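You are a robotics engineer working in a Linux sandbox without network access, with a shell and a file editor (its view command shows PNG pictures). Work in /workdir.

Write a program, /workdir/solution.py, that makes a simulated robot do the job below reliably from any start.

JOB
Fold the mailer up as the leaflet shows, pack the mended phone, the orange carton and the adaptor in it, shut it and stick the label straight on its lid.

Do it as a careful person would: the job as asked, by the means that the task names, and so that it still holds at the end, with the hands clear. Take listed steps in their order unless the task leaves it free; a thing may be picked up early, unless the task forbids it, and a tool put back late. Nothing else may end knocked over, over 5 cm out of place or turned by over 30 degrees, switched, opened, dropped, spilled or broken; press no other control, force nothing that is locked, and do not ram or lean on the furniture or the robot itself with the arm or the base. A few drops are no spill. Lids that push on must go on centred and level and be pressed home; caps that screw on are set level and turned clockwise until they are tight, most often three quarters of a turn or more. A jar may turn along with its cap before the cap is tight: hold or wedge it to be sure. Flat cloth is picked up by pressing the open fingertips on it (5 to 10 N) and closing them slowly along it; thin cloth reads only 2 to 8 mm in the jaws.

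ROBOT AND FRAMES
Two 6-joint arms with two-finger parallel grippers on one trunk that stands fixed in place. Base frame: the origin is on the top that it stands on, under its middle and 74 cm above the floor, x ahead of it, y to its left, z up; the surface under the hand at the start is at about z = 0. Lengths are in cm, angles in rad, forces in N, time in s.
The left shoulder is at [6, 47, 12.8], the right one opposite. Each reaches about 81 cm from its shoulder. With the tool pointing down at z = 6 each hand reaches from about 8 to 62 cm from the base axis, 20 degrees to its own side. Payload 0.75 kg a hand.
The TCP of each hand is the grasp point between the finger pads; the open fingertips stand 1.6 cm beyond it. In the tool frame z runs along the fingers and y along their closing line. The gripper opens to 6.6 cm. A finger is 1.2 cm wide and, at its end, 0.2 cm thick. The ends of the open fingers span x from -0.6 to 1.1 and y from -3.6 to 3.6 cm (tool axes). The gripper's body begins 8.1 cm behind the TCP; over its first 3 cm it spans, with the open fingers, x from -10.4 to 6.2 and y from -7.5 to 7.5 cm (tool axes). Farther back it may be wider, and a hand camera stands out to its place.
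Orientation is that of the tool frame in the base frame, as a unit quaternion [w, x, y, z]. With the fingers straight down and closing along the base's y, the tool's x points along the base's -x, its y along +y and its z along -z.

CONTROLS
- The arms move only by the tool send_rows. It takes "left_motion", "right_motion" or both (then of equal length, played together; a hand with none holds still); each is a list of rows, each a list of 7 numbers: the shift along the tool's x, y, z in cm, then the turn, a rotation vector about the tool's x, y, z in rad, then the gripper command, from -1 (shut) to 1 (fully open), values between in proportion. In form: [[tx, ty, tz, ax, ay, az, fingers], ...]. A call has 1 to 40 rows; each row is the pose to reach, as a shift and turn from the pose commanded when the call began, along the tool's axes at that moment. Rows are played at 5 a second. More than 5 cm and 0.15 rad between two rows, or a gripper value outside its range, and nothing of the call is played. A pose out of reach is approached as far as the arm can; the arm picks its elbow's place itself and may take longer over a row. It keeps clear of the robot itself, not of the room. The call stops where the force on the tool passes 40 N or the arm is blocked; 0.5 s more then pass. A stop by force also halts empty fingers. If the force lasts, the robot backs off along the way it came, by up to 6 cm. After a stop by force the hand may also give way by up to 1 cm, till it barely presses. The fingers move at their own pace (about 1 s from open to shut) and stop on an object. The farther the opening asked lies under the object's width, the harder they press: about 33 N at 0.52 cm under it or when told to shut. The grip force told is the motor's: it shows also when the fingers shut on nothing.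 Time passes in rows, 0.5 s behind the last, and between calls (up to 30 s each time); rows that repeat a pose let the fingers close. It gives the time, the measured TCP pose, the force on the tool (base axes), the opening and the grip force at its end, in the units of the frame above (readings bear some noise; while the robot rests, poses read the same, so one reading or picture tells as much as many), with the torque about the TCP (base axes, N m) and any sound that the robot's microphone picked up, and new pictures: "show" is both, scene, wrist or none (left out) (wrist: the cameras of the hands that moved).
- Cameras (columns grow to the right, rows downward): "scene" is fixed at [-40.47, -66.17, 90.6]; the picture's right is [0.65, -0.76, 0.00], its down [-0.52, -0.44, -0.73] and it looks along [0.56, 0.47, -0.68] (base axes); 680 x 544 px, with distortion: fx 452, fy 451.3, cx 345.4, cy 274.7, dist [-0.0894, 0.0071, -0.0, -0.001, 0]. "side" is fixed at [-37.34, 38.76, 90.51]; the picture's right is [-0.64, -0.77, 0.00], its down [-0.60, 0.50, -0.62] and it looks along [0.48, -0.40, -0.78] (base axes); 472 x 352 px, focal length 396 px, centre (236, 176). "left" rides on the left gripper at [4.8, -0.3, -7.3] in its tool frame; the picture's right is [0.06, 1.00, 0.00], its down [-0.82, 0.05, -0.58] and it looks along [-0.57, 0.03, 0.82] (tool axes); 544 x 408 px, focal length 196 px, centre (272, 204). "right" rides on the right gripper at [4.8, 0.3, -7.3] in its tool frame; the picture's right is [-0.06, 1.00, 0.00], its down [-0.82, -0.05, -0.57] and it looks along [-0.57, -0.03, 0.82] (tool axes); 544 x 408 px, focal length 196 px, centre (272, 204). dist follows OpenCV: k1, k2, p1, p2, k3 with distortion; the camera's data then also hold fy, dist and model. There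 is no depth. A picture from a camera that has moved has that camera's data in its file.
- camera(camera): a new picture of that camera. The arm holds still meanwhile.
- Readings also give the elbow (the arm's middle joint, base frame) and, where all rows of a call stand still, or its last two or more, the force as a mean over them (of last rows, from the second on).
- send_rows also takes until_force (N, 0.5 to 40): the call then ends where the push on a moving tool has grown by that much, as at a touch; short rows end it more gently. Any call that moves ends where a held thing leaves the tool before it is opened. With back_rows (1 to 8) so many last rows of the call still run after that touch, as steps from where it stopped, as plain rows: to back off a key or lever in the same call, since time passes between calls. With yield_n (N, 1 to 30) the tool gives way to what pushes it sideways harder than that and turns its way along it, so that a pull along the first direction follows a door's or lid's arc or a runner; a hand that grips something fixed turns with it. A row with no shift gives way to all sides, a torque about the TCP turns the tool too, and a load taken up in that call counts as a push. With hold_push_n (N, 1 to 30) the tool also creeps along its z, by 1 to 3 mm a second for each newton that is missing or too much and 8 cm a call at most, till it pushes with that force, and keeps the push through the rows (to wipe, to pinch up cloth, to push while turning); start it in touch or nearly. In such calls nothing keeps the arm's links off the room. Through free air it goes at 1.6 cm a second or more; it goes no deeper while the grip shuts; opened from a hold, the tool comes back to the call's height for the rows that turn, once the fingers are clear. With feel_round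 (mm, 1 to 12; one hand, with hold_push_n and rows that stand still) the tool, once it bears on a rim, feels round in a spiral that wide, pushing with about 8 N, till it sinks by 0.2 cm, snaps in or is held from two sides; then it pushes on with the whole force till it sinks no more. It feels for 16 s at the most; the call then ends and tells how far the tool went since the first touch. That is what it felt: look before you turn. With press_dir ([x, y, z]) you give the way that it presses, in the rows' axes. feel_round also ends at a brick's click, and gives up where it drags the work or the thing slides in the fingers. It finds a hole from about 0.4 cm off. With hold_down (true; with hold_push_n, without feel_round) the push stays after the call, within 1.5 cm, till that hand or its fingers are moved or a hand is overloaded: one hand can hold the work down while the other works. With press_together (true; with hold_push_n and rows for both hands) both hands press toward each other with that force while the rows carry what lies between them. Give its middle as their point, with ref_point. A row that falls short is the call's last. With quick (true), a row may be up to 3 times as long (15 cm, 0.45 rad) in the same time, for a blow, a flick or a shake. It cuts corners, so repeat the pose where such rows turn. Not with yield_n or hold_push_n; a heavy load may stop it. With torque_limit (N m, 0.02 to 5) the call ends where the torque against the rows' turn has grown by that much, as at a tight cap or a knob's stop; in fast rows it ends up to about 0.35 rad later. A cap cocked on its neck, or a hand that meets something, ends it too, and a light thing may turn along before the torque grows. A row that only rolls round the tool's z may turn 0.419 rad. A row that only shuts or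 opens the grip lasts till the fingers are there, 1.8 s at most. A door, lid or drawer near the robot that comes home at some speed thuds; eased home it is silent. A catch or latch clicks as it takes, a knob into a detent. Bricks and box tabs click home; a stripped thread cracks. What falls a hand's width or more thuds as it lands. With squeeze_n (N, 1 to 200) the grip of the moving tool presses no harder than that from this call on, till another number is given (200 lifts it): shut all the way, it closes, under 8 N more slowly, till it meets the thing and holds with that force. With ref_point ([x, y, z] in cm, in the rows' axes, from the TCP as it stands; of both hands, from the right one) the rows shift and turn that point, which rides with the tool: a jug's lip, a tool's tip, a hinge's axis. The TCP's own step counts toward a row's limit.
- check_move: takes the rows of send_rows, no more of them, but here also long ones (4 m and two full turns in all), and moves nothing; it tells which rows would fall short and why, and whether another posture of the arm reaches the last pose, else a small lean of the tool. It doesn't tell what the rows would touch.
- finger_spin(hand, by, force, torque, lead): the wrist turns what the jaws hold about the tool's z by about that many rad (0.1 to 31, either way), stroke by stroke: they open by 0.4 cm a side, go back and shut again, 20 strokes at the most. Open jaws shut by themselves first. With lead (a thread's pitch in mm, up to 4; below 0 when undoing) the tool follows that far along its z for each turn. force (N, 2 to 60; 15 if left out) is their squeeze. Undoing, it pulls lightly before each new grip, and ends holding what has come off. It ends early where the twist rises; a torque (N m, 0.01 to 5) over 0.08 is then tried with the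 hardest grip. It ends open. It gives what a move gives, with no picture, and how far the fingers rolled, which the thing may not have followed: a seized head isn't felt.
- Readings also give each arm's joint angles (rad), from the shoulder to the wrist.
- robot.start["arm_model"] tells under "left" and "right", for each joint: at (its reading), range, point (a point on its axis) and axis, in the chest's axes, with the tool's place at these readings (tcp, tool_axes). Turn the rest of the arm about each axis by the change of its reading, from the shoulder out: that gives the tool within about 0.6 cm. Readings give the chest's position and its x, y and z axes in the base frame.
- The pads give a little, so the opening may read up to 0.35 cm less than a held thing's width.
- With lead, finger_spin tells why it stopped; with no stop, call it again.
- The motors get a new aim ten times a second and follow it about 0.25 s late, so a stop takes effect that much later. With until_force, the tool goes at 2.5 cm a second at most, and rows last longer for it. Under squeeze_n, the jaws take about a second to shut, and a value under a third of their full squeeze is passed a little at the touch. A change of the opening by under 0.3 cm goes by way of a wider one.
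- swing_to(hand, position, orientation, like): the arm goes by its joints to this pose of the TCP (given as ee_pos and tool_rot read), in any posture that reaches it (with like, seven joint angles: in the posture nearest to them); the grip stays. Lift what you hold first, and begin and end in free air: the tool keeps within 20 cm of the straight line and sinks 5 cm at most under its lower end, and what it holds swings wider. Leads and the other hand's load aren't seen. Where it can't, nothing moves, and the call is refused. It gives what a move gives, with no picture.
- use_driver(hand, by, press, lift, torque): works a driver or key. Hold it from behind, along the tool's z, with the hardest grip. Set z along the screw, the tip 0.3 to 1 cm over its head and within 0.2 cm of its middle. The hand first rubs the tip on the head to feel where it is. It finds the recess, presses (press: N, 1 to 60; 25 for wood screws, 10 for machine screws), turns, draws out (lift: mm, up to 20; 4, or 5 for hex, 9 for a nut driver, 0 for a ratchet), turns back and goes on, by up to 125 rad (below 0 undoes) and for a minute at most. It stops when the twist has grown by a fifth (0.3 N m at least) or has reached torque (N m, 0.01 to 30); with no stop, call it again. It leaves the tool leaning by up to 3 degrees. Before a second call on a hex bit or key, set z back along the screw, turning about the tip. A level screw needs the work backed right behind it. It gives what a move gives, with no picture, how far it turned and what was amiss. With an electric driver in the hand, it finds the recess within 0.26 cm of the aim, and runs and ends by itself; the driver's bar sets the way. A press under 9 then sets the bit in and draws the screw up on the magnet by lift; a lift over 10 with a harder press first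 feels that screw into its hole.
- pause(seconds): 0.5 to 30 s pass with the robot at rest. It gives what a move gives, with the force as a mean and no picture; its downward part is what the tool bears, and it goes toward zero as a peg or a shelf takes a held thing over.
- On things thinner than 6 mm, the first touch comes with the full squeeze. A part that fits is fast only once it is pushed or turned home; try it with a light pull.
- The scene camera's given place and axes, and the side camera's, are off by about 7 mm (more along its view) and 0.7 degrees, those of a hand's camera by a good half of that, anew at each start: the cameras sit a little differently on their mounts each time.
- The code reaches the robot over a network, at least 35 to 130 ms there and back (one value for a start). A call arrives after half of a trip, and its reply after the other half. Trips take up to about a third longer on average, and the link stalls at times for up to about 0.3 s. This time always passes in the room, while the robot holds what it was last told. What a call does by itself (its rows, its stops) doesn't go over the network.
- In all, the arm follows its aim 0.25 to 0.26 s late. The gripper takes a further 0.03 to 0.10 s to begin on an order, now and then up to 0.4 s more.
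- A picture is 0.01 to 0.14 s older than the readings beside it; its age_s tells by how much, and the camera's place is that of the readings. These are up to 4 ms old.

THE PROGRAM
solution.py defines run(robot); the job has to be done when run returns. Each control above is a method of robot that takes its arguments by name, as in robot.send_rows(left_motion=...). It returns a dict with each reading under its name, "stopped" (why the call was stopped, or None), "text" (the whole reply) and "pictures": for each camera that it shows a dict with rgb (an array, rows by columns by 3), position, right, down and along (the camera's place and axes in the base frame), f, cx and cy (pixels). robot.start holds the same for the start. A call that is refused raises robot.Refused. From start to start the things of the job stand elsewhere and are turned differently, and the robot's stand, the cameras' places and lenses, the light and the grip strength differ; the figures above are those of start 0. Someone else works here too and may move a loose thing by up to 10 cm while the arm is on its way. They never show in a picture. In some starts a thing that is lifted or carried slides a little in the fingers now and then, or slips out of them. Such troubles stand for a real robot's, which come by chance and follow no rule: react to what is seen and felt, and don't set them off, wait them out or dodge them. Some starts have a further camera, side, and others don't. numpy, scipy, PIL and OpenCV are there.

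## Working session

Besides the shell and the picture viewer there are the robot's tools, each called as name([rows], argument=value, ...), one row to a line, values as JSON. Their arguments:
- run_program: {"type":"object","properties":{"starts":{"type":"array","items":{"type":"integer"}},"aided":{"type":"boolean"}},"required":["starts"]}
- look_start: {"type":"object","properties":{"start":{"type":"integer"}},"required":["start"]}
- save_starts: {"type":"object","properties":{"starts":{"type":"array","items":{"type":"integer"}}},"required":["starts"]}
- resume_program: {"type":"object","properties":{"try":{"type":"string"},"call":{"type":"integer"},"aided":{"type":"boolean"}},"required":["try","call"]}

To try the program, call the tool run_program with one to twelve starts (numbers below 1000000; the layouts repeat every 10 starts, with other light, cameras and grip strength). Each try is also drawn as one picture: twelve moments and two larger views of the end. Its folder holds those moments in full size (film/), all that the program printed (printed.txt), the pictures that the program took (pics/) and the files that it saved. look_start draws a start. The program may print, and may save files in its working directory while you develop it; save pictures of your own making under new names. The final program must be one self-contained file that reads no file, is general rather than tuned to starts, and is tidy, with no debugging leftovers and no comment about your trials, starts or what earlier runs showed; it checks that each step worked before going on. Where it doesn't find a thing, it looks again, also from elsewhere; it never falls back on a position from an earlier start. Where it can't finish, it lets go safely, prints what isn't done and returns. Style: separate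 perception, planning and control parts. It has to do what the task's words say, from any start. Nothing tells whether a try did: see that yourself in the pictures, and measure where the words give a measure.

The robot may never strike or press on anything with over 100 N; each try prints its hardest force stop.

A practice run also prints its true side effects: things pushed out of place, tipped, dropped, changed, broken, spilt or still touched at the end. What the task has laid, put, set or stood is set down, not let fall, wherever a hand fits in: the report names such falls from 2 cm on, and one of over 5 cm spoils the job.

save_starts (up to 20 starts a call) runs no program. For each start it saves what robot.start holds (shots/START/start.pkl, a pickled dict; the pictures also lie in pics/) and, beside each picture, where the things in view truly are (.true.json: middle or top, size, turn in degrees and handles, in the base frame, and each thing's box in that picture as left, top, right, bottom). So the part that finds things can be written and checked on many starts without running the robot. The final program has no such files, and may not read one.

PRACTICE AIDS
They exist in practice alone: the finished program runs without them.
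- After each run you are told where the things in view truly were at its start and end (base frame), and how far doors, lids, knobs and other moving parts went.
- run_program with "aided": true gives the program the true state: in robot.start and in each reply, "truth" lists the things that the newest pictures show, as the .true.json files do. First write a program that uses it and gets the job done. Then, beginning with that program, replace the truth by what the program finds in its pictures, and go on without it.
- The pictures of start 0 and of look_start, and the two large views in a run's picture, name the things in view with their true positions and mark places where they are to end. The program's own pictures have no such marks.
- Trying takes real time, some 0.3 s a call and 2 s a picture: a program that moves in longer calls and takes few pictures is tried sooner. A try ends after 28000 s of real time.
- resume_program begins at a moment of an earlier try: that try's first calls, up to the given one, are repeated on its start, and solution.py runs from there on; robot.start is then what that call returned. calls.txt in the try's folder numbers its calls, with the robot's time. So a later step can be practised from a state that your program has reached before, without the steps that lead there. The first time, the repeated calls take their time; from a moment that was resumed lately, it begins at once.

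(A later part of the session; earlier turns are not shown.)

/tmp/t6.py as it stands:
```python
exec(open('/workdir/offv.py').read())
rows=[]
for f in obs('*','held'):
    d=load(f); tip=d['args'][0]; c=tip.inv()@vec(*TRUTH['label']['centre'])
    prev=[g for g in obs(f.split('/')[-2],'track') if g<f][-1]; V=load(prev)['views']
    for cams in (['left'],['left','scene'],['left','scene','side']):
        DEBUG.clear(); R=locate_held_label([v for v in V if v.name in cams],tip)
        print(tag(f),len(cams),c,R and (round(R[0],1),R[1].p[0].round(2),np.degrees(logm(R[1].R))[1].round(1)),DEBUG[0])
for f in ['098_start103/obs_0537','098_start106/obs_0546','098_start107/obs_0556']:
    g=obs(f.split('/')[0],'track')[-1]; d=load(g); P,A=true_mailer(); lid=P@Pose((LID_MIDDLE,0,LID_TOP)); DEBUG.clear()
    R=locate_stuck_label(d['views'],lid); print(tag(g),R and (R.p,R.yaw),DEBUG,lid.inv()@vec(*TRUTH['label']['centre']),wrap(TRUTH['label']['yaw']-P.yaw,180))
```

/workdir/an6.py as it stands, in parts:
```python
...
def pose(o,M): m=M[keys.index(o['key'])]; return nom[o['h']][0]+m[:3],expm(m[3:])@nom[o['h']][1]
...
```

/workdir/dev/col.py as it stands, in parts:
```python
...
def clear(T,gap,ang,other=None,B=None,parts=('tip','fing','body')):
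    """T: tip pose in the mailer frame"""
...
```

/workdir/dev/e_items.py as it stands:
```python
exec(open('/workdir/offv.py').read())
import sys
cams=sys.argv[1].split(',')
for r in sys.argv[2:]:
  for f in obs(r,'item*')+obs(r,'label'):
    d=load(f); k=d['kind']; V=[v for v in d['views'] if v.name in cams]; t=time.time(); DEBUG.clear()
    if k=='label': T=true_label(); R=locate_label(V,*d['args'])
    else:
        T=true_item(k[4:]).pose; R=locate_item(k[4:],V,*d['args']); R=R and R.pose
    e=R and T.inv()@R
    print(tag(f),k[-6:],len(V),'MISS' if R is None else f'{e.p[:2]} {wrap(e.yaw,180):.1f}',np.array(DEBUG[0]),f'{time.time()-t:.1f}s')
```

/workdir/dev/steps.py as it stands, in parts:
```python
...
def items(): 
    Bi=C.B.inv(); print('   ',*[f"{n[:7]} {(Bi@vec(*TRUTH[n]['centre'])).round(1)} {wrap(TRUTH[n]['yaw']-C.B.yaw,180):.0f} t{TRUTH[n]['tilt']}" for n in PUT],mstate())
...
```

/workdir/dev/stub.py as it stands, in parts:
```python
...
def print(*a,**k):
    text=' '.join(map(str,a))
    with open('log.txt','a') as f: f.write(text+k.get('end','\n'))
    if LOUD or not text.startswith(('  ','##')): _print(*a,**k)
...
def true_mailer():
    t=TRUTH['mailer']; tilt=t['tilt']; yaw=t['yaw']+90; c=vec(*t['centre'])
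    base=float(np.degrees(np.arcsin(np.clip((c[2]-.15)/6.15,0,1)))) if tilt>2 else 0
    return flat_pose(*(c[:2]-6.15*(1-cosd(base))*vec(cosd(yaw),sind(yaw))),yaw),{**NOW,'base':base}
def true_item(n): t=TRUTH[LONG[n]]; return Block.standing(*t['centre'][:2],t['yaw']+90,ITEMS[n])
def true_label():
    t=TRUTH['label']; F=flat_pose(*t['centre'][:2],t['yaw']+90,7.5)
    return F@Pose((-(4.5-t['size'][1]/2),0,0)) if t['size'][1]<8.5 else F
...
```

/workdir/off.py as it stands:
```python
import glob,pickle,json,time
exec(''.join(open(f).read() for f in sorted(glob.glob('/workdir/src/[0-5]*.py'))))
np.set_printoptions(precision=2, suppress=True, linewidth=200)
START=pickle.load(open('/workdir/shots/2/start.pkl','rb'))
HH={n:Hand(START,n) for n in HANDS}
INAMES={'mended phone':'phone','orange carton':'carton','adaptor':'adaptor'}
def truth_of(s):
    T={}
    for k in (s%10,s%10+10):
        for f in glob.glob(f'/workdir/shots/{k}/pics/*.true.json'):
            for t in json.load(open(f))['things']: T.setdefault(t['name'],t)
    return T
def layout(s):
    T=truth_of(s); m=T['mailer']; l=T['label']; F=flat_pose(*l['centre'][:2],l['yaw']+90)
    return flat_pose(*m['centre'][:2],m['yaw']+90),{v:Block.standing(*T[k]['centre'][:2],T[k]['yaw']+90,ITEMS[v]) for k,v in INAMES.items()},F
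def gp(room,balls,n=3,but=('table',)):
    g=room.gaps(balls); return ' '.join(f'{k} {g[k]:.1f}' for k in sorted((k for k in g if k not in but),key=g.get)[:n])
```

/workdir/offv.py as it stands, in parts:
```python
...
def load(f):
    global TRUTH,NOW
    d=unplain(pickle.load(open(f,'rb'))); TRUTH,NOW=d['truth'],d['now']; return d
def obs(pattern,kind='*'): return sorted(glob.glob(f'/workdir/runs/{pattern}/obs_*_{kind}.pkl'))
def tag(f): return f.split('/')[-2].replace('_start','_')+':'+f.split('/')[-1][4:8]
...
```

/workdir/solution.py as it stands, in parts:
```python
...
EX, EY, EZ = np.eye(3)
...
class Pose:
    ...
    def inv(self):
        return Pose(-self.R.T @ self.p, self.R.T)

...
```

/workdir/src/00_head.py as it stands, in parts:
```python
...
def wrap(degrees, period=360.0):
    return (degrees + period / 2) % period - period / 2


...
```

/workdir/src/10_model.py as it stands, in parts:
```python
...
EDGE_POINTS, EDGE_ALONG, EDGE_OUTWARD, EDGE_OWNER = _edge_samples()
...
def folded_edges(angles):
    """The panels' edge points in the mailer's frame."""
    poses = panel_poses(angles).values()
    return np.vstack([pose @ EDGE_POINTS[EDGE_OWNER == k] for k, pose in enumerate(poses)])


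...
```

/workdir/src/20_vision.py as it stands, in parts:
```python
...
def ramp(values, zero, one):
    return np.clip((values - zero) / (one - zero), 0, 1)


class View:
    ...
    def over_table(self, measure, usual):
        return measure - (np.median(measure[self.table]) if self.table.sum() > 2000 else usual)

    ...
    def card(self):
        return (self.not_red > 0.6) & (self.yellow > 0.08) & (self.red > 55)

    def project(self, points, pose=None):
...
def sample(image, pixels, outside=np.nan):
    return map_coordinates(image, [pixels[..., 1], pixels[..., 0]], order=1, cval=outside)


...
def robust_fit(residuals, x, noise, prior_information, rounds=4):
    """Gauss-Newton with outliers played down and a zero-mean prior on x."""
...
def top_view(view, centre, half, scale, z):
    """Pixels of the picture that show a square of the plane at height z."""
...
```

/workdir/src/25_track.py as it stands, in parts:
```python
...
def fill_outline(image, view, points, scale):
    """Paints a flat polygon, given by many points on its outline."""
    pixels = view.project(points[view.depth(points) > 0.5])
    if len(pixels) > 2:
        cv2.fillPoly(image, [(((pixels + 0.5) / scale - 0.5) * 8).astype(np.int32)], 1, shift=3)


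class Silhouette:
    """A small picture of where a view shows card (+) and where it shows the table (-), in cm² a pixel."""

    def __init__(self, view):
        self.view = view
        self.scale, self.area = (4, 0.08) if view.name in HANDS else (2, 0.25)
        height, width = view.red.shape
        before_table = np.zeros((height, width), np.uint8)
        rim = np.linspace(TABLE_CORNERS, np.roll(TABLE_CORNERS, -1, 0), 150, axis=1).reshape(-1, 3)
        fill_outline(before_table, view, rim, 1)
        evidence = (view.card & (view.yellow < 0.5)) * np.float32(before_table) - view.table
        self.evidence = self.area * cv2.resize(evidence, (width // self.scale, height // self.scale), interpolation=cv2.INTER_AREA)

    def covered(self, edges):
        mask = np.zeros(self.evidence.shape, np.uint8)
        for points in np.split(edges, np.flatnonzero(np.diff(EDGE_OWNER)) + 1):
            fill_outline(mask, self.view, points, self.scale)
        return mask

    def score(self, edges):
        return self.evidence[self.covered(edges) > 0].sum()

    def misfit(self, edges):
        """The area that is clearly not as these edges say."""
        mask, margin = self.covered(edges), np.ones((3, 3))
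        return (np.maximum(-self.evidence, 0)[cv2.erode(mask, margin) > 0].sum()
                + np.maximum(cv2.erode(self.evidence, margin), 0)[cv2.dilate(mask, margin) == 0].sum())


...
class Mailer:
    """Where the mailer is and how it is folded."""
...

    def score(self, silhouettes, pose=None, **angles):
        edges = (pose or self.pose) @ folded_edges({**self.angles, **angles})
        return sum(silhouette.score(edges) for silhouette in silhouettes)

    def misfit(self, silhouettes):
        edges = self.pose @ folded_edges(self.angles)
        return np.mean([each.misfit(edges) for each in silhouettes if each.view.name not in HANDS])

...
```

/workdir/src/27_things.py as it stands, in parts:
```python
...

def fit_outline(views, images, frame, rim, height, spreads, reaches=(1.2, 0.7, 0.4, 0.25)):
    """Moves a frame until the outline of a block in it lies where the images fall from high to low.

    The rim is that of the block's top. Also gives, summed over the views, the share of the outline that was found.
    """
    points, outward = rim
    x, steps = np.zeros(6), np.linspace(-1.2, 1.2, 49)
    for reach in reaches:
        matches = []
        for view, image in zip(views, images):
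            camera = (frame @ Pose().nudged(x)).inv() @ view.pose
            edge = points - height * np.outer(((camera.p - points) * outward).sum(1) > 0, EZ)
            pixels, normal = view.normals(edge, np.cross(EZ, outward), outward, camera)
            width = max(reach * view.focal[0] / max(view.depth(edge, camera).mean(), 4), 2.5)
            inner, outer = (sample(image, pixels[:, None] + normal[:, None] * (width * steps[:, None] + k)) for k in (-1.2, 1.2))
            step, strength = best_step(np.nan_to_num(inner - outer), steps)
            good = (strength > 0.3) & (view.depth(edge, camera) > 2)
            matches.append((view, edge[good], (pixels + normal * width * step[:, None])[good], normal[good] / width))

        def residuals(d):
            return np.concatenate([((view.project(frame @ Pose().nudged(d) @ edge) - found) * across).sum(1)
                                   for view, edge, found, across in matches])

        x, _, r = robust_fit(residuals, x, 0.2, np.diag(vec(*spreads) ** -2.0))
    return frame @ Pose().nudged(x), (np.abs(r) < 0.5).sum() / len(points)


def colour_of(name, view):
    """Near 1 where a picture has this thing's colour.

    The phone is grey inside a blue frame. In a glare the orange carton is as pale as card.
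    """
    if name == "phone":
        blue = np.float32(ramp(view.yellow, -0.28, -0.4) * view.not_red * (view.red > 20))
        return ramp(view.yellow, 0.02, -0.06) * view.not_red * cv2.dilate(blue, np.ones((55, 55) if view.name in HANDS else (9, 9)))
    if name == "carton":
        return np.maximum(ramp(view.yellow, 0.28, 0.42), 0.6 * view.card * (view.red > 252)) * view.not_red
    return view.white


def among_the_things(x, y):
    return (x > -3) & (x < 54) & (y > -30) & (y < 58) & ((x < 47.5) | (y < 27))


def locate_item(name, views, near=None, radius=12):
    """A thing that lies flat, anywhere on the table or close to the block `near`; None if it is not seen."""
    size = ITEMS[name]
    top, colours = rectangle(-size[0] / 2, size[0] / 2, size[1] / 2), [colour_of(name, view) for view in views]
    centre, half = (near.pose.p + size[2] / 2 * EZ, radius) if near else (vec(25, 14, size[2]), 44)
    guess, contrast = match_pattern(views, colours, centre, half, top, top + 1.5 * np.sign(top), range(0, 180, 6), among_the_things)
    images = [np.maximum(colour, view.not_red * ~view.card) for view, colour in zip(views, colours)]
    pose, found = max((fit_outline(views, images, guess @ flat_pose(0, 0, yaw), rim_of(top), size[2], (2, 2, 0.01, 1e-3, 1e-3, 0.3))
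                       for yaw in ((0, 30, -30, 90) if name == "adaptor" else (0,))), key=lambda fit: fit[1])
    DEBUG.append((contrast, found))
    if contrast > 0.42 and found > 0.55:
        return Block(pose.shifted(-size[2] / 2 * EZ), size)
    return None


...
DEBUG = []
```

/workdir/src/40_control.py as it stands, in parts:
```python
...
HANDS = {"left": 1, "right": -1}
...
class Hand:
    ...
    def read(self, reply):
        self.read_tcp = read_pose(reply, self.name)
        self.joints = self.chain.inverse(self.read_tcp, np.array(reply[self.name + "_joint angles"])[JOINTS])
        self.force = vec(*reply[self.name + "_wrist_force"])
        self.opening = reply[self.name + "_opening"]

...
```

View /workdir/pics/a.png

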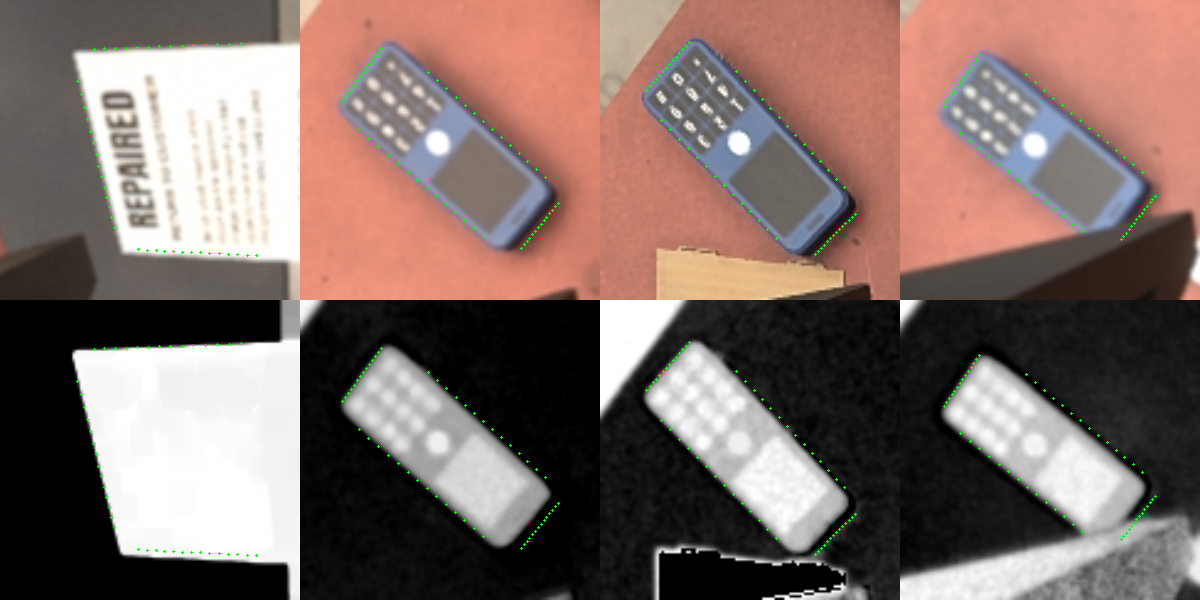

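```bash
cd /workdir && python3 - <<'E'
p='src/27_things.py'; s=open(p).read()
s=s.replace("reaches=(1.2, 0.7, 0.4, 0.25)","reaches=(1.3, 0.9, 0.6, 0.5)")
s=s.replace("robust_fit(residuals, x, 0.2,","robust_fit(residuals, x, 0.3,")
s=s.replace("(np.abs(r) < 0.5).sum()","(np.abs(r) < 0.55).sum()")
s=s.replace('''        blue = np.float32(ramp(view.yellow, -0.28, -0.4) * view.not_red * (view.red > 20))
        return ramp(view.yellow, 0.02, -0.06) * view.not_red * cv2.dilate(''','''        blue = np.float32(ramp(view.yellow, -0.28, -0.4) * (view.red > 20))
        return np.maximum(ramp(view.yellow, -0.06, -0.2), ramp(view.yellow, 0.02, -0.06) * view.not_red) * cv2.dilate(''')
open(p,'w').write(s)
E
OMP_NUM_THREADS=1 python3 dev/e_items.py left,right '098_start10*' '0[789]*_start[25]' | cut -c1-70 | awk '{printf "%-72s", $0; if (NR%2==0) print ""}';  OMP_NUM_THREADS=1 python3 dev/e_items.py scene,side,left '098_start10*' | grep 0038;  python3 /tmp/t6.py | grep -v None | sed 's/np.float64//g;s/array//g' | cut -c1-110
```

```text
098_101:0038 daptor 1 [-1.14 -0.06] -0.9 [0.87 0.95] 0.1s               098_101:0038 carton 1 [ 18.56 -13.85] 43.6 [0.46 0.62] 0.0s             
098_101:0038 mphone 1 [-0.36 -0.34] -0.2 [0.78 0.75] 0.0s               098_101:0040 carton 1 [-0.21 -0.06] 0.5 [0.55 0.98] 0.0s                
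098_101:0050 daptor 1 [-1.18 -0.04] 0.3 [0.86 0.95] 0.0s                098_103:0038 daptor 1 [-0.68 -0.06] -2.8 [0.82 0.88] 0.1s               
098_103:0038 carton 1 [ 0.49 -0.19] 0.8 [0.51 0.84] 0.0s                098_103:0038 mphone 1 [0.13 0.06] -0.3 [0.76 0.75] 0.0s                 
098_103:0040 daptor 1 [-0.61 -0.04] -0.3 [0.83 0.95] 0.0s               098_103:0398 mphone 1 [ 0.23 -0.16] -0.2 [0.87 1.  ] 0.0s               
098_103:0417 carton 1 [ 0.45 -0.1 ] -0.4 [0.57 0.91] 0.0s               098_103:0436 daptor 1 [-0.56 -0.14] 0.1 [0.85 0.95] 0.0s                
098_106:0038 daptor 1 [-0.4   0.14] -0.8 [0.81 0.79] 0.1s               098_106:0038 carton 1 [ 0.54 -0.5 ] 0.7 [0.56 1.  ] 0.0s                
098_106:0038 mphone 1 [0.32 0.03] -1.3 [0.78 0.86] 0.0s                 098_106:0040 mphone 1 [0.51 0.12] -0.6 [0.84 1.  ] 0.0s                 
098_106:0050 daptor 1 [-0.44  0.25] -1.0 [0.86 0.95] 0.0s               098_106:0408 mphone 1 [-0.28 -0.28] 0.1 [0.86 1.  ] 0.0s                
098_106:0427 carton 1 [ 0.61 -0.3 ] 0.1 [0.66 1.  ] 0.0s                098_106:0446 daptor 1 [-0.43  0.14] -0.2 [0.89 0.96] 0.0s               
098_107:0038 daptor 1 [-0.96  0.02] -0.8 [0.81 0.71] 0.1s               098_107:0038 carton 1 [0.05 0.05] -0.2 [0.47 0.98] 0.0s                 
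098_107:0038 mphone 1 [-0.16  0.07] -1.7 [0.7  0.79] 0.0s               098_107:0040 mphone 1 [0.01 0.12] -0.4 [0.84 1.  ] 0.0s                 
098_107:0050 daptor 1 [-0.95  0.03] 0.0 [0.86 0.95] 0.0s                098_107:0441 mphone 1 [0.18 0.14] 0.4 [0.9 1. ] 0.0s                    
098_107:0460 carton 1 [0.02 0.08] 0.3 [0.64 1.  ] 0.0s                  098_107:0479 daptor 1 [-0.81 -0.11] -0.6 [0.86 0.95] 0.0s               
098_108:0038 daptor 1 [-1.22 -0.03] -0.9 [0.85 0.96] 0.1s               098_108:0038 carton 1 MISS [0.33 0.88] 0.0s                             
098_108:0038 mphone 1 [-0.35  0.15] 0.6 [0.83 0.75] 0.0s                098_108:0040 daptor 1 [-1.26  0.06] -0.1 [0.84 0.98] 0.0s               
098_101:0034 label 1 [0.31 0.08] 0.8 [1.39 1.  ] 0.0s                   098_103:0034 label 1 [ 0.32 -0.13] -0.5 [1.32 1.  ] 0.0s                
098_103:0470 label 1 [ 0.21 -0.13] -0.8 [1.35 1.  ] 0.0s                098_103:0493 label 1 [ 0.22 -0.14] -0.3 [1.28 1.  ] 0.0s                
098_106:0034 label 1 [0.18 0.31] -0.6 [1.43 1.  ] 0.0s                  098_106:0480 label 1 [0.2  0.29] -0.3 [1.4 1. ] 0.0s                    
098_106:0503 label 1 [0.16 0.21] -0.6 [1.3 1. ] 0.0s                    098_107:0034 label 1 [-0.67  0.08] -0.4 [1.28 1.  ] 0.0s                
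098_107:0513 label 1 [-0.78  0.06] -1.2 [1.34 1.  ] 0.0s                098_108:0034 label 1 [0.23 0.16] -0.0 [1.38 1.  ] 0.0s                  
074_2:0038 daptor 1 [-1.27 -0.01] 0.5 [0.85 0.98] 0.1s                  074_2:0038 carton 1 MISS [0.19 0.84] 0.0s                               
074_2:0038 mphone 1 [-0.33 -0.09] 0.7 [0.82 1.  ] 0.0s                  074_2:0040 daptor 1 [-1.37  0.07] -0.8 [0.84 0.98] 0.0s                 
074_2:0054 daptor 1 MISS [0.19 0.3 ] 0.0s                               074_2:0056 daptor 1 [-1.31 -0.06] 0.7 [0.84 0.95] 0.0s                  
074_5:0038 daptor 1 [-1.25  0.08] 0.3 [0.83 0.93] 0.1s                  074_5:0038 carton 1 MISS [0.1  0.55] 0.0s                               
074_5:0038 mphone 1 [-0.41  0.18] 1.4 [0.8  0.75] 0.0s                  074_5:0040 mphone 1 [-0.38 -0.07] 1.4 [0.83 1.  ] 0.0s                  
074_5:0050 daptor 1 [-1.21  0.04] 1.2 [0.8  0.96] 0.0s                  075_2:0038 daptor 1 [-1.26 -0.01] 0.4 [0.85 0.98] 0.1s                  
075_2:0038 carton 1 MISS [0.19 0.38] 0.0s                               075_2:0038 mphone 1 [-0.38 -0.06] 0.8 [0.81 1.  ] 0.1s                  
075_2:0040 daptor 1 [-1.36  0.05] -0.1 [0.84 0.98] 0.0s                 075_5:0038 daptor 1 [-1.28  0.06] 1.0 [0.84 0.95] 0.1s                  
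075_5:0038 carton 1 MISS [0.1  0.43] 0.0s                               075_5:0038 mphone 1 [-0.44  0.18] 1.5 [0.81 0.75] 0.0s                  
075_5:0040 daptor 1 [-1.24  0.  ] -0.5 [0.83 0.96] 0.0s                 076_2:0038 daptor 1 [-1.26  0.03] 0.4 [0.84 0.95] 0.1s                  
076_2:0038 carton 1 MISS [0.19 0.41] 0.0s                               076_2:0038 mphone 1 [-0.29 -0.07] 0.4 [0.81 1.  ] 0.1s                  
076_2:0040 daptor 1 [-1.39  0.05] -0.0 [0.84 0.96] 0.0s                 076_5:0038 daptor 1 [-1.19  0.07] -0.3 [0.83 0.96] 0.1s                 
076_5:0038 carton 1 MISS [0.11 0.52] 0.0s                               076_5:0038 mphone 1 [-0.34  0.18] 1.2 [0.8  0.75] 0.0s                  
076_5:0040 daptor 1 [-1.18  0.02] 0.8 [0.83 0.96] 0.0s                  089_2:0038 daptor 1 [-1.31  0.02] 0.7 [0.85 0.98] 0.1s                  
089_2:0038 carton 1 MISS [0.18 0.23] 0.0s                               089_2:0038 mphone 1 [-0.36 -0.12] 0.9 [0.81 1.  ] 0.0s                  
089_2:0040 daptor 1 [-1.41  0.06] -0.6 [0.84 0.98] 0.0s                 089_2:0405 mphone 1 [-0.51 -0.06] 0.6 [0.86 1.  ] 0.0s                  
089_2:0420 mphone 1 [-0.51  0.06] -0.3 [0.86 1.  ] 0.0s                 089_2:0422 mphone 1 [-0.5   0.02] -0.2 [0.86 1.  ] 0.0s                 
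089_5:0038 daptor 1 [-1.22  0.09] -1.4 [0.83 0.96] 0.1s                 089_5:0038 carton 1 MISS [0.11 0.54] 0.0s                               
089_5:0038 mphone 1 [-0.38  0.19] 1.5 [0.8  0.75] 0.1s                  089_5:0040 daptor 1 [-1.23 -0.01] 0.9 [0.84 0.96] 0.0s                  
096_2:0446 mphone 1 [-0.5  -0.04] 0.6 [0.85 1.  ] 0.0s                  096_2:0470 carton 1 MISS [0.06 0.29] 0.0s                               
096_2:0472 carton 1 MISS [0.31 0.88] 0.0s                               096_2:0491 daptor 1 [-1.45 -0.09] 0.3 [0.82 0.96] 0.0s                  
097_2:0442 mphone 1 [-0.53 -0.05] 0.6 [0.86 1.  ] 0.0s                  097_2:0467 carton 1 MISS [0.11 0.96] 0.0s                               
097_2:0469 carton 1 [-0.46  0.04] 0.6 [0.55 1.  ] 0.0s                  097_2:0489 daptor 1 [-1.44 -0.11] 0.3 [0.82 0.96] 0.0s                  
074_2:0034 label 1 [0.01 0.32] -0.4 [1.29 1.  ] 0.0s                    074_5:0034 label 1 MISS [1.06 0.57] 0.0s                                
075_2:0034 label 1 [0.   0.34] -0.4 [1.29 1.  ] 0.0s                    075_5:0034 label 1 MISS [1.05 0.5 ] 0.0s                                
076_2:0034 label 1 [-0.06  0.36] -0.2 [1.29 1.  ] 0.0s                  076_5:0034 label 1 MISS [1.05 0.5 ] 0.0s                                
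089_2:0034 label 1 [0.15 0.43] -0.0 [1.28 1.  ] 0.0s                    089_5:0034 label 1 MISS [1.05 0.52] 0.0s                                
097_2:0524 label 1 [0.09 0.33] -0.3 [1.29 1.  ] 0.0s                    098_101:0038 daptor 3 [-1.15 -0.03] -0.2 [2.35 2.93] 0.2s
098_101:0038 carton 3 [-0.33 -0.13] 2.2 [1.24 2.7 ] 0.1s
098_101:0038 mphone 3 [-0.37 -0.15] -0.0 [2.12 2.61] 0.1s
098_103:0038 daptor 3 [-0.58 -0.05] -0.6 [2.27 2.86] 0.2s
098_103:0038 carton 3 [ 0.43 -0.19] 0.5 [1.42 2.71] 0.1s
098_103:0038 mphone 3 [ 0.1 -0.1] 0.5 [1.75 2.23] 0.1s
098_106:0038 daptor 3 [-0.35  0.18] -0.4 [2.24 2.8 ] 0.1s
098_106:0038 carton 3 [ 0.55 -0.47] 0.1 [1.65 2.96] 0.1s
098_106:0038 mphone 3 [ 0.33 -0.07] -0.9 [1.59 2.09] 0.1s
098_107:0038 daptor 3 [-0.93  0.03] -0.7 [2.15 2.7 ] 0.2s
098_107:0038 carton 3 [0.01 0.12] -1.2 [1.57 2.86] 0.1s
098_107:0038 mphone 3 [-0.16  0.11] -0.8 [1.8  2.64] 0.1s
098_108:0038 daptor 3 [-1.24 -0.01] -0.8 [2.28 2.96] 0.2s
098_108:0038 carton 3 [-0.32  0.03] 1.2 [1.42 2.98] 0.1s
098_108:0038 mphone 3 [-0.36  0.13] 0.3 [1.88 2.41] 0.1s
098_103:0504 1 [0.32 0.27 2.5 ] ((6.3), (0.19), (-2.9)) ((0.9523809523809523), ([ 0.77,  0.19, -0.22]), ([ 1.9
098_103:0504 2 [0.32 0.27 2.5 ] ((7.0), (0.51), (0.1)) ((1.5714285714285714), ([1.5 , 0.51, 0.11]), ([-0.49, -
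098_103:0504 3 [0.32 0.27 2.5 ] ((7.0), (0.51), (0.1)) ((1.5714285714285714), ([1.5 , 0.51, 0.11]), ([-0.49, -
098_106:0513 1 [-0.02  0.41  1.46] ((6.4), (-0.09), (1.2)) ((0.9761904761904762), ([ 0.87, -0.09,  0.1 ]), ([-
098_106:0513 2 [-0.02  0.41  1.46] ((6.5), (-0.14), (2.0)) ((1.4047619047619047), ([ 1.04, -0.14,  0.03]), ([-
098_106:0513 3 [-0.02  0.41  1.46] ((6.7), (-0.12), (1.4)) ((1.880952380952381), ([-0.8 , -0.12, -0.18]), ([-0
098_107:0523 1 [0.08 0.14 2.81] ((6.7), (0.01), (-1.3)) ((0.8809523809523809), ([ 1.19,  0.01, -0.06]), ([ 0.3
098_107:0523 2 [0.08 0.14 2.81] ((6.4), (-0.17), (-0.1)) ((0.9285714285714286), ([ 0.93, -0.17, -0.26]), ([ 1.
098_107:0523 3 [0.08 0.14 2.81] ((6.4), (-0.17), (-0.1)) ((0.9285714285714286), ([ 0.93, -0.17, -0.26]), ([ 1.
098_103:0537 (([0.3 , 0.02, 0.06]), (0.382244163757188)) [((3.142857142857143),)] [0.1  0.09 0.05] -90.0
098_106:0546 (([ 0.42,  0.27, -0.01]), (-0.5321284119138904)) [((2.8392857142857144),)] [0.   0.2  0.05] -90.0
098_107:0556 (([-0.24,  0.1 ,  0.02]), (-0.6835091064575978)) [((2.892857142857143),)] [0.   0.1  0.05] -90.0Traceback (most recent call last):
  File "/workdir/dev/e_items.py", line 7, in <module>
    if k=='label': T=true_label(); R=locate_label(V,*d['args'])
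                                     ~~~~~~~~~~~~^^^^^^^^^^^^^^
  File "<string>", line 896, in locate_label
  File "<string>", line 815, in match_pattern
TypeError: object of type 'numpy.float32' has no len()
```

```bash
cd /workdir && cat > /tmp/v4.py <<'E'
exec(open('/workdir/offv.py').read())
rows=[]
for f in ['097_start2/obs_0467_itemcarton','096_start2/obs_0470_itemcarton','089_start2/obs_0038_itemcarton','089_start5/obs_0038_itemcarton','098_start108/obs_0038_itemcarton','089_start5/obs_0034_label']:
    d=load('runs/'+f+'.pkl'); v=d['views'][-1]; c=true_item('carton').pose.p+.8*EZ if 'cart' in f else true_label().p
    px=top_view(v,c,10,10,c[2]); im=np.dstack([sample(v.rgb[...,c].astype(float),px,0) for c in (2,1,0)])
    rows.append(np.vstack([im,np.dstack([sample(255*(colour_of('carton',v) if 'cart' in f else v.white),px,0)]*3)]))
    B=true_item('carton'); q=v.project(B.pose@np.array([(x,y,.8) for x in(-2.8,2.8) for y in(-1.9,1.9)])); print(f,[sample(v.rgb[...,k].astype(float),q).round() for k in range(3)],sample(v.yellow,q),np.median(v.rgb[v.table],0),np.median(v.rgb[v.card],0))
cv2.imwrite('pics/a.png',np.uint8(np.hstack(rows)))
E
python3 /tmp/v4.py
```

```text
097_start2/obs_0467_itemcarton [array([253., 255., 161., 154.]), array([234., 222., 116.,  92.]), array([192., 172.,  91.,  49.])] [0.01 0.06 0.02 0.25] [184. 103.  84.] [164. 121.  84.]
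096_start2/obs_0470_itemcarton [array([254., 255., 191., 177.]), array([250., 242., 154., 127.]), array([218., 199., 133.,  84.])] [-0.05  0.01 -0.04  0.18] [199. 112.  92.] [177. 132.  92.]
089_start2/obs_0038_itemcarton [array([252., 254., 253., 255.]), array([218., 211., 180., 174.]), array([175., 166., 124., 112.])] [0.03 0.04 0.18 0.23] [151.  82.  67.] [183. 140.  99.]
089_start5/obs_0038_itemcarton [array([244., 250., 195., 161.]), array([190., 186., 118.,  90.]), array([128., 115.,  71.,  52.])] [0.2  0.28 0.3  0.29] [184. 105.  88.] [209. 168. 123.]
098_start108/obs_0038_itemcarton [array([253., 255., 244., 225.]), array([234., 191., 168., 148.]), array([180., 115.,  95.,  81.])] [0.05 0.27 0.37 0.39] [175. 101.  81.] [203. 162. 112.]
089_start5/obs_0034_label [array([42., nan, nan, nan]), array([29., nan, nan, nan]), array([24., nan, nan, nan])] [0.01  nan  nan  nan] [184. 107.  91.] [213. 164. 119.]
```

View /workdir/pics/a.png

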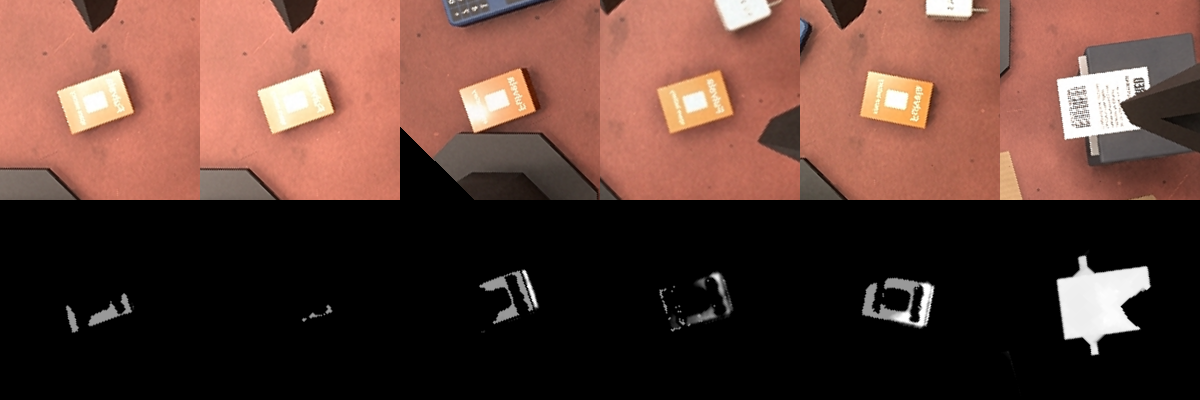

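```bash
cd /workdir && python3 - <<'E'
p='src/25_track.py'; s=open(p).read()
s=s.replace('''class Silhouette:
''','''def covered(view, edges, scale=1):
    """The pixels that show the mailer, given its edge points."""
    mask = np.zeros((view.red.shape[0] // scale, view.red.shape[1] // scale), np.uint8)
    for points in np.split(edges, np.flatnonzero(np.diff(EDGE_OWNER)) + 1):
        fill_outline(mask, view, points, scale)
    return mask


class Silhouette:
''')
s=s.replace('''    def covered(self, edges):
        mask = np.zeros(self.evidence.shape, np.uint8)
        for points in np.split(edges, np.flatnonzero(np.diff(EDGE_OWNER)) + 1):
            fill_outline(mask, self.view, points, self.scale)
        return mask

''','')
s=s.replace("self.covered(edges)","covered(self.view, edges, self.scale)")
s=s.replace('''    def score(self, silhouettes, pose=None, **angles):
        edges = (pose or self.pose) @ folded_edges({**self.angles, **angles})
''','''    def edges(self, pose=None, **angles):
        return (pose or self.pose) @ folded_edges({**self.angles, **angles})

    def score(self, silhouettes, pose=None, **angles):
        edges = self.edges(pose, **angles)
''')
s=s.replace('''        edges = self.pose @ folded_edges(self.angles)
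        return np.mean([each.misfit(edges) for''','''        return np.mean([each.misfit(self.edges()) for''')
open(p,'w').write(s)
p='src/27_things.py'; s=open(p).read()
s=s.replace("def colour_of(name, view):","def colour_of(name, view, mailer):")
s=s.replace("In a glare the orange carton is as pale as card.","In a glare the orange carton is paler than card.")
s=s.replace('''        return np.maximum(ramp(view.yellow, 0.28, 0.42), 0.6 * view.card * (view.red > 252)) * view.not_red
''','''        apart = 1 - cv2.dilate(covered(view, mailer.edges()), np.ones((15, 15) if view.name in HANDS else (7, 7)))
        pale = apart * ramp(view.yellow, -0.14, -0.06) * ramp(view.over_table(view.red, 180), -30, 0)
        return np.maximum(ramp(view.yellow, 0.26, 0.4), 0.8 * pale) * view.not_red
''')
s=s.replace("((x < 47.5) | (y < 27))","((x < 47.5) | (y < 27)) & ((x < 36) | (y > -22))")
s=s.replace("def locate_item(name, views, near=None, radius=12):","def locate_item(name, views, mailer, near=None, radius=12):")
s=s.replace("colour_of(name, view) for","colour_of(name, view, mailer) for")
s=s.replace("if contrast > 0.42 and found > 0.55:","if contrast > 0.55 and found > 0.65:")
open(p,'w').write(s)
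E
cat > dev/e_items.py <<'E'
exec(open('/workdir/offv.py').read())
import sys
cams=sys.argv[1].split(','); S={}
for r in sys.argv[2:]:
  for f in obs(r,'item*'):
    d=load(f); k=d['kind']; V=[v for v in d['views'] if v.name in cams]; DEBUG.clear(); M=Mailer(); M.__dict__.update(d['mailer'])
    T=true_item(k[4:]).pose; R=locate_item(k[4:],V,M,*d['args'][-1:]); R=R and R.pose
    e=R and T.inv()@R; bad=R is None or abs(e.p[1])>.55 or abs(e.p[0]+.9*('adap' in k))>.7 or abs(wrap(e.yaw,180))>3
    if bad: print(tag(f),k[-6:],len(V),'MISS' if R is None else f'{e.p[:2]} {wrap(e.yaw,180):.1f}',np.array(DEBUG[0]))
    else: S.setdefault((k,len(V)),[]).append(DEBUG[0])
for k,v in S.items(): print(k,len(v),np.min(v,0),np.median(v,0))
E
for c in left scene,left; do OMP_NUM_THREADS=1 python3 dev/e_items.py $c '098_start10*' '0[789]*_start[25]'; done
```

```text
098_101:0038 carton 1 MISS [0.51 1.  ]
074_2:0054 daptor 1 MISS [0.19 0.3 ]
096_2:0470 carton 1 MISS [0.49 0.34]
('itemadaptor', 1) 32 [0.8  0.71] [0.84 0.96]
('itemphone', 1) 24 [0.7  0.75] [0.83 1.  ]
('itemcarton', 1) 19 [0.57 0.98] [0.66 1.  ]
074_2:0054 daptor 1 MISS [0.19 0.3 ]
('itemadaptor', 2) 13 [1.46 1.71] [1.48 1.95]
('itemcarton', 2) 15 [0.95 1.7 ] [1.26 2.  ]
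('itemphone', 2) 13 [1.05 1.32] [1.24 1.55]
('itemcarton', 1) 6 [0.65 1.  ] [0.73 1.  ]
('itemadaptor', 1) 19 [0.8  0.95] [0.84 0.96]
('itemphone', 1) 11 [0.83 1.  ] [0.86 1.  ]
```

```bash
cd /workdir && python3 - <<'E'
p='src/27_things.py'; s=open(p).read()
s=s.replace("pale = apart * ramp(view.yellow, -0.14, -0.06) * ramp(","pale = apart * np.maximum(ramp(view.yellow, -0.14, -0.06), 0.7 * view.white) * ramp(")
s=s.replace("Also gives, summed over the views, the share of the outline that was found.","Also gives the share of the outline that was found.")
s=s.replace("        matches = []\n","        matches, numbers = [], []\n")
s=s.replace("normal[good] / width))\n","normal[good] / width))\n            numbers.append(np.flatnonzero(good))\n")
s=s.replace("(np.abs(r) < 0.55).sum() / len(points)","len(set(np.concatenate(numbers)[np.abs(r) < 0.55])) / len(points)")
s=s.replace("if contrast > 0.55 and found > 0.65:","if contrast > 0.5 and found > 0.65:")
open(p,'w').write(s)
E
for c in left scene,side,left; do OMP_NUM_THREADS=1 python3 dev/e_items.py $c '098_start10*' '0[789]*_start[25]'; done
sed -i 's/Pool(2)/Pool(2)/' dev/e_track.py; OMP_NUM_THREADS=1 python3 dev/e_track.py scene,left,right 098_start101 098_start107 098_start108 089_start2 085_start5 097_start2
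```

```text
074_2:0054 daptor 1 MISS [0.19 0.3 ]
('itemadaptor', 1) 32 [0.8  0.71] [0.84 0.96]
('itemcarton', 1) 21 [0.59 0.98] [0.69 1.  ]
('itemphone', 1) 24 [0.7  0.75] [0.83 1.  ]
074_2:0038 mphone 3 MISS [1.67 0.61]
074_2:0054 daptor 1 MISS [0.19 0.3 ]
075_2:0038 mphone 3 MISS [1.67 0.59]
089_2:0038 mphone 3 MISS [1.68 0.64]
('itemadaptor', 3) 13 [2.08 1.  ] [2.22 1.  ]
('itemcarton', 3) 15 [1.79 1.  ] [2.03 1.  ]
('itemphone', 3) 10 [1.59 0.91] [1.85 1.  ]
('itemcarton', 1) 6 [0.7 1. ] [0.78 1.  ]
('itemadaptor', 1) 19 [0.8  0.95] [0.84 0.96]
('itemphone', 1) 11 [0.83 1.  ] [0.86 1.  ]
101:0122 fold the back wall [-5.6  0.7] -13.6 front+13 q 167
== 098_101:0064 10 median [-0.1   0.2   0.26  0.91  0.27] mad [0.1  0.2  0.44]
107:0280 roll the left side [-0.4  0.1] 0.1  q 7
107:0292 roll the left side [-0.4  0.1] 0.3  q 6
107:0510 shut the lid [-0.1 -0.4] -0.4 lid-8 q 0
107:0556 stick the label on [-0.3  0. ] -0.6 lid-10 q 5
== 098_107:0064 51 median [-0.19  0.08 -0.36  7.69  0.34] mad [0.19 0.08 0.37]
108:0054 bring the mailer t [-0.1  0.1] 0.6  q 19
108:0062 bring the mailer t [-0.2  0.1] 0.1  q 22
108:0071 lift the front edg [-0.3 -0. ] 0.3  q 19
108:0085 lift the front edg [-0.2  0. ] 0.9  q 18
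108:0098 crease the front w [-0.2 -0. ] 0.9  q 20
108:0104 fold the back wall [-0.1  0.1] 0.7  q 25
108:0112 fold the back wall [-0.2 -0. ] 0.8  q 24
108:0121 fold the back wall [-0.1  0.1] 0.8  q 24
108:0127 fold the front wal [-0.2  0.2] 0.8  q 24
108:0135 fold the front wal [-0.3  0. ] 0.8  q 20
108:0144 fold the front wal [-0.2  0.2] 0.0  q 19
108:0154 prop the back wall [-0.4  0.1] 0.3  q 21
108:0159 prop the back wall [-0.5  0.1] 0.9  q 21
108:0165 prop the back wall [-0.4  0. ] 0.9  q 22
108:0174 prop the back wall [-0.3  0.1] 1.0  q 21
108:0190 turn the left back [-0.3  0.2] 0.0  q 22
108:0199 turn the left back [-0.4  0.2] 0.1  q 23
108:0209 turn the left fron [-0.3  0.2] 0.8  q 20
108:0220 roll the left side [-0.3  0.2] 0.4  q 21
108:0225 roll the left side [-0.4  0.2] 0.3  q 21
108:0232 roll the left side [-0.2  0.2] 0.6  q 19
108:0238 roll the left side [-0.6  0.1] 1.2 backearL+7 topL-7 innerL+8 q 22
108:0250 roll the left side [-0.3  0. ] 0.8 backearL+10 outerL+38 topL+53 innerL+50 q 25
== 098_108:0054 23 median [-0.29  0.09  0.76 21.38  0.29] mad [0.29 0.09 0.76]
2:0054 bring the mailer t [-0.3  0.1] -0.2  q 7
2:0062 bring the mailer t [-0.4  0.2] -0.1  q 7
2:0071 lift the front edg [-0.5  0. ] -0.1  q 8
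2:0085 lift the front edg [-0.4  0.1] 0.6  q 8
2:0098 crease the front w [-0.4 -0. ] 0.7  q 8
2:0112 fold the back wall [-0.4 -0. ] 0.8  q 11
2:0121 fold the back wall [-0.4  0.1] 0.4  q 10
2:0127 fold the front wal [-0.3  0.2] 0.5  q 10
2:0135 fold the front wal [-0.4 -0. ] 0.4  q 9
2:0144 fold the front wal [-0.3  0.2] 0.0  q 8
2:0154 prop the back wall [-0.4  0.1] 0.3  q 10
2:0159 prop the back wall [-0.4  0.1] 0.4  q 10
2:0165 prop the back wall [-0.4  0. ] 0.3  q 10
2:0174 prop the back wall [-0.4  0. ] 0.5  q 10
2:0190 turn the left back [-0.4  0. ] 0.6  q 8
2:0199 turn the left back [-0.4  0.1] -0.2  q 10
2:0209 turn the left fron [-0.4  0.2] 0.4  q 9
2:0220 roll the left side [-0.4  0.1] 0.6  q 9
2:0225 roll the left side [-0.4  0.1] 0.6  q 8
2:0232 roll the left side [-0.4  0.2] -0.1  q 9
2:0237 roll the left side [-0.8 -0.1] 1.4  q 10
2:0249 roll the left side [-0.5  0.1] 0.6  q 9
2:0262 bring the mailer t [-0.4  0.1] 0.2  q 10
2:0267 bring the mailer t [-0.4  0.1] 1.0  q 9
2:0277 turn the right bac [-0.3  0.1] -0.0  q 10
2:0286 turn the right bac [-0.5  0.2] 0.8  q 10
2:0296 turn the right fro [-0.4  0.2] 0.2  q 10
2:0307 roll the right sid [-0.5  0.2] 0.0  q 10
2:0312 roll the right sid [-0.4  0.1] 0.6  q 10
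2:0319 roll the right sid [-0.4  0.1] 0.1  q 10
2:0324 roll the right sid [-0.8  0.2] -0.3 innerR+8 q 10
2:0336 roll the right sid [-0.7  0.1] -0.6  q 10
2:0357 fold the right win [-0.4  0.5] 0.4  q 10
2:0373 fold the left wing [-0.5  0.2] 0.7  q 9
2:0379 fold the tuck flap [-0.4  0.2] 0.2  q 9
2:0387 fold the tuck flap [-0.5  0.1] -0.3  q 10
2:0394 bring the mailer t [-0.5  0.1] 0.2  q 10
2:0399 bring the mailer t [-0.2  0.2] -0.7 base-9 q 11
== 089_2:0054 39 median [-0.41  0.11  0.39  9.56  0.33] mad [0.41 0.11 0.41]
5:0154 prop the back wall [-0.1  0.1] 1.3  q 29
5:0159 prop the back wall [0.  0.1] 1.2  q 30
5:0165 prop the back wall [-0.1  0.1] 1.1  q 31
5:0174 prop the back wall [0. 0.] 1.1  q 30
5:0190 turn the left back [0. 0.] 1.0  q 30
5:0199 turn the left back [-0. -0.] 1.1  q 30
5:0209 turn the left fron [0.  0.1] 1.2  q 30
5:0220 roll the left side [0.  0.2] 0.9  q 30
5:0225 roll the left side [0.  0.1] 0.9  q 30
5:0232 roll the left side [0.1 0.1] 0.4  q 30
5:0238 roll the left side [ 0.1 -0. ] 0.6 innerL+8 topL-9 q 30
5:0247 roll the left side [ 0.  -0.1] -0.1 outerL+38 innerL+50 topL+52 q 30
5:0266 roll the left side [ 0.5 -2.5] 0.6 base-16 q 48
5:0271 roll the left side [-0.1 -0. ] -0.1 backearR-12 q 30
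5:0278 roll the left side [0.1 0. ] 0.3 outerL+29 innerL-56 topL-8 q 55
5:0283 roll the left side [0.  0.2] 1.1 innerL+23 topL+39 q 30
5:0292 roll the left side [-0.1  0.3] 0.9 innerL+46 topL+25 q 30
== 085_5:0154 17 median [ 0.03  0.07  0.94 30.06  0.33] mad [0.05 0.09 0.94]
2:0416 fold the tuck flap [-0.4  0.1] 0.5  q 10
2:0424 fold the tuck flap [-0.4  0. ] -0.5  q 9
2:0431 bring the mailer t [-0.4  0.1] 0.2  q 10
2:0436 bring the mailer t [-0.4  0.2] -0.1  q 10
2:0450 pack the phone [-0.3  0.2] 0.3  q 9
2:0460 pack the phone [-0.4  0.2] 0.5  q 9
2:0477 pack the carton [-0.4  0.2] 0.7  q 9
2:0487 pack the carton [-0.4  0.2] 0.2 tuck+8 q 10
2:0497 pack the adaptor [-0.4  0.3] 0.2 tuck+8 q 10
2:0507 pack the adaptor [-0.6  0.2] 0.3 tuck+8 q 10
2:0512 shut the lid [-0.3  0.3] 0.2  q 12
2:0521 shut the lid [-0.3  0.1] 0.1 lid-10 q 7
2:0533 stick the label on [-0.6  0.6] 0.2 lid-13 q 9
2:0566 stick the label on [-0.3  0.3] -0.1 lid-16 q 10
== 097_2:0416 14 median [-0.39  0.21  0.18  9.62  0.32] mad [0.39 0.21 0.2 ]
```

```bash
cd /workdir && cat > /tmp/t9.py <<'E'
exec(open('/workdir/offv.py').read())
for f in obs('*','search'):
    d=load(f)
    if d['mailer']['pose'] is None: continue
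    P,A=true_mailer(); M=d['mailer']; e=M['pose'].inv()@P
    print(tag(f),d['step'][:20],e.p[:2].round(1),round(e.yaw),' '.join(f"{k} {M['angles'].get(k,0):.0f}>{x:.0f}" for k,x in A.items() if abs(x-M['angles'].get(k,0))>6), '|',' '.join(f'{A.get(k+s,0):.0f}' for s in 'LR' for k in('outer','top','inner')))
E
python3 /tmp/t9.py
```

```text
074_2:0052 bring the mailer to  [ 0.3 -0.1] 0  | 0 0 0 0 0 0
074_2:0085 bring the mailer to  [0.9 0.4] 3  | -0 0 0 0 0 0
074_5:0082 bring the mailer to  [0. 0.] 0  | 0 0 -0 0 0 -0
074_5:0106 bring the mailer to  [0. 0.] 0  | 0 0 0 0 0 -0
075_2:0072 bring the mailer to  [0. 0.] 0  | 0 0 0 -0 0 0
075_2:0096 bring the mailer to  [0. 0.] 0  | 0 0 0 -0 0 0
075_5:0072 bring the mailer to  [0. 0.] 0  | -0 0 0 -0 0 0
075_5:0096 bring the mailer to  [0. 0.] 0  | -0 0 0 0 0 0
076_2:0245 roll the left side o [0. 0.] 0  | 31 38 56 1 0 -0
076_2:0292 roll the left side o [0.  0.1] 0  | 24 36 55 0 0 -0
076_5:0246 roll the left side o [0. 0.] 0 backearR -55>-46 | 45 44 63 0 0 0
076_5:0293 roll the left side o [-0.1  0. ] 0  | 15 42 59 0 0 0
085_5:0255 roll the left side o [0. 0.] 0 back 84>77 | 51 47 58 2 1 1
085_5:0300 roll the left side o [0. 0.] 0  | 15 46 57 0 1 1
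089_2:0347 fold the right wing [-0.2 -0. ] -2 lid -0>17 tuck -0>15 base 0>8 | 90 86 94 90 87 91
089_2:0417 pack the phone [ 0.1 -0.1] -1 base 12>0 | 90 86 94 90 86 93
089_2:0434 pack the phone [0. 0.] 0  | 90 86 94 90 86 93
089_5:0095 lift the front edge [0. 0.] 0  | 0 0 0 0 -0 0
089_5:0128 lift the front edge [0. 0.] 0  | 0 -0 0 0 -0 0
093_2:0348 fold the right wing [-0.2 -0. ] -3 lid -0>9 back 84>91 wingR 0>9 tuck -0>11 base 0>7 | 90 86 93 90 87 92
093_2:0360 fold the right wing [-0.4  0.1] -3  | 90 86 93 90 87 92
096_2:0427 fold the tuck flap [ 0.1 -0.2] 0 lid -2>7 tuck -0>61 | 90 86 93 90 87 92
096_2:0532 shut the lid [0. 0.] 0  | 90 86 94 90 86 93
096_2:0556 shut the lid [0. 0.] 0  | 90 85 94 90 86 93
098_101:0136 fold the back wall [-0.6  1.6] 10 wingL 0>9 backearL 1>11 back 16>35 | 0 0 0 0 -0 -0
098_101:0170 fold the front wall [-0.1 -0.1] 0  | 0 1 0 0 -0 -0
098_101:0181 fold the front wall [0. 0.] 0  | 0 1 0 0 -0 -0
098_101:0192 fold the front wall [0. 0.] 0  | 0 1 0 0 -0 -0
098_103:0490 stick the label on [0. 0.] 0  | 90 83 96 90 84 96
098_106:0500 stick the label on [0. 0.] 0  | 90 81 99 90 86 94
098_107:0105 lift the front edge [0. 0.] 0  | 0 0 0 0 -0 -0
098_108:0258 roll the left side o [0. 0.] 0 backearR -60>-54 | 51 49 58 1 0 -0
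098_108:0267 roll the left side o [0.4 0.5] -1  | 51 49 58 1 0 0
098_108:0280 roll the left side o [0.6 0.5] 1 back 79>72 front 87>77 | 51 49 58 -0 0 0
101_103:0490 stick the label on [0. 0.] 0  | 90 83 96 90 84 96
101_103:0513 stick the label on [0. 0.] 0  | 90 83 96 90 84 96
```

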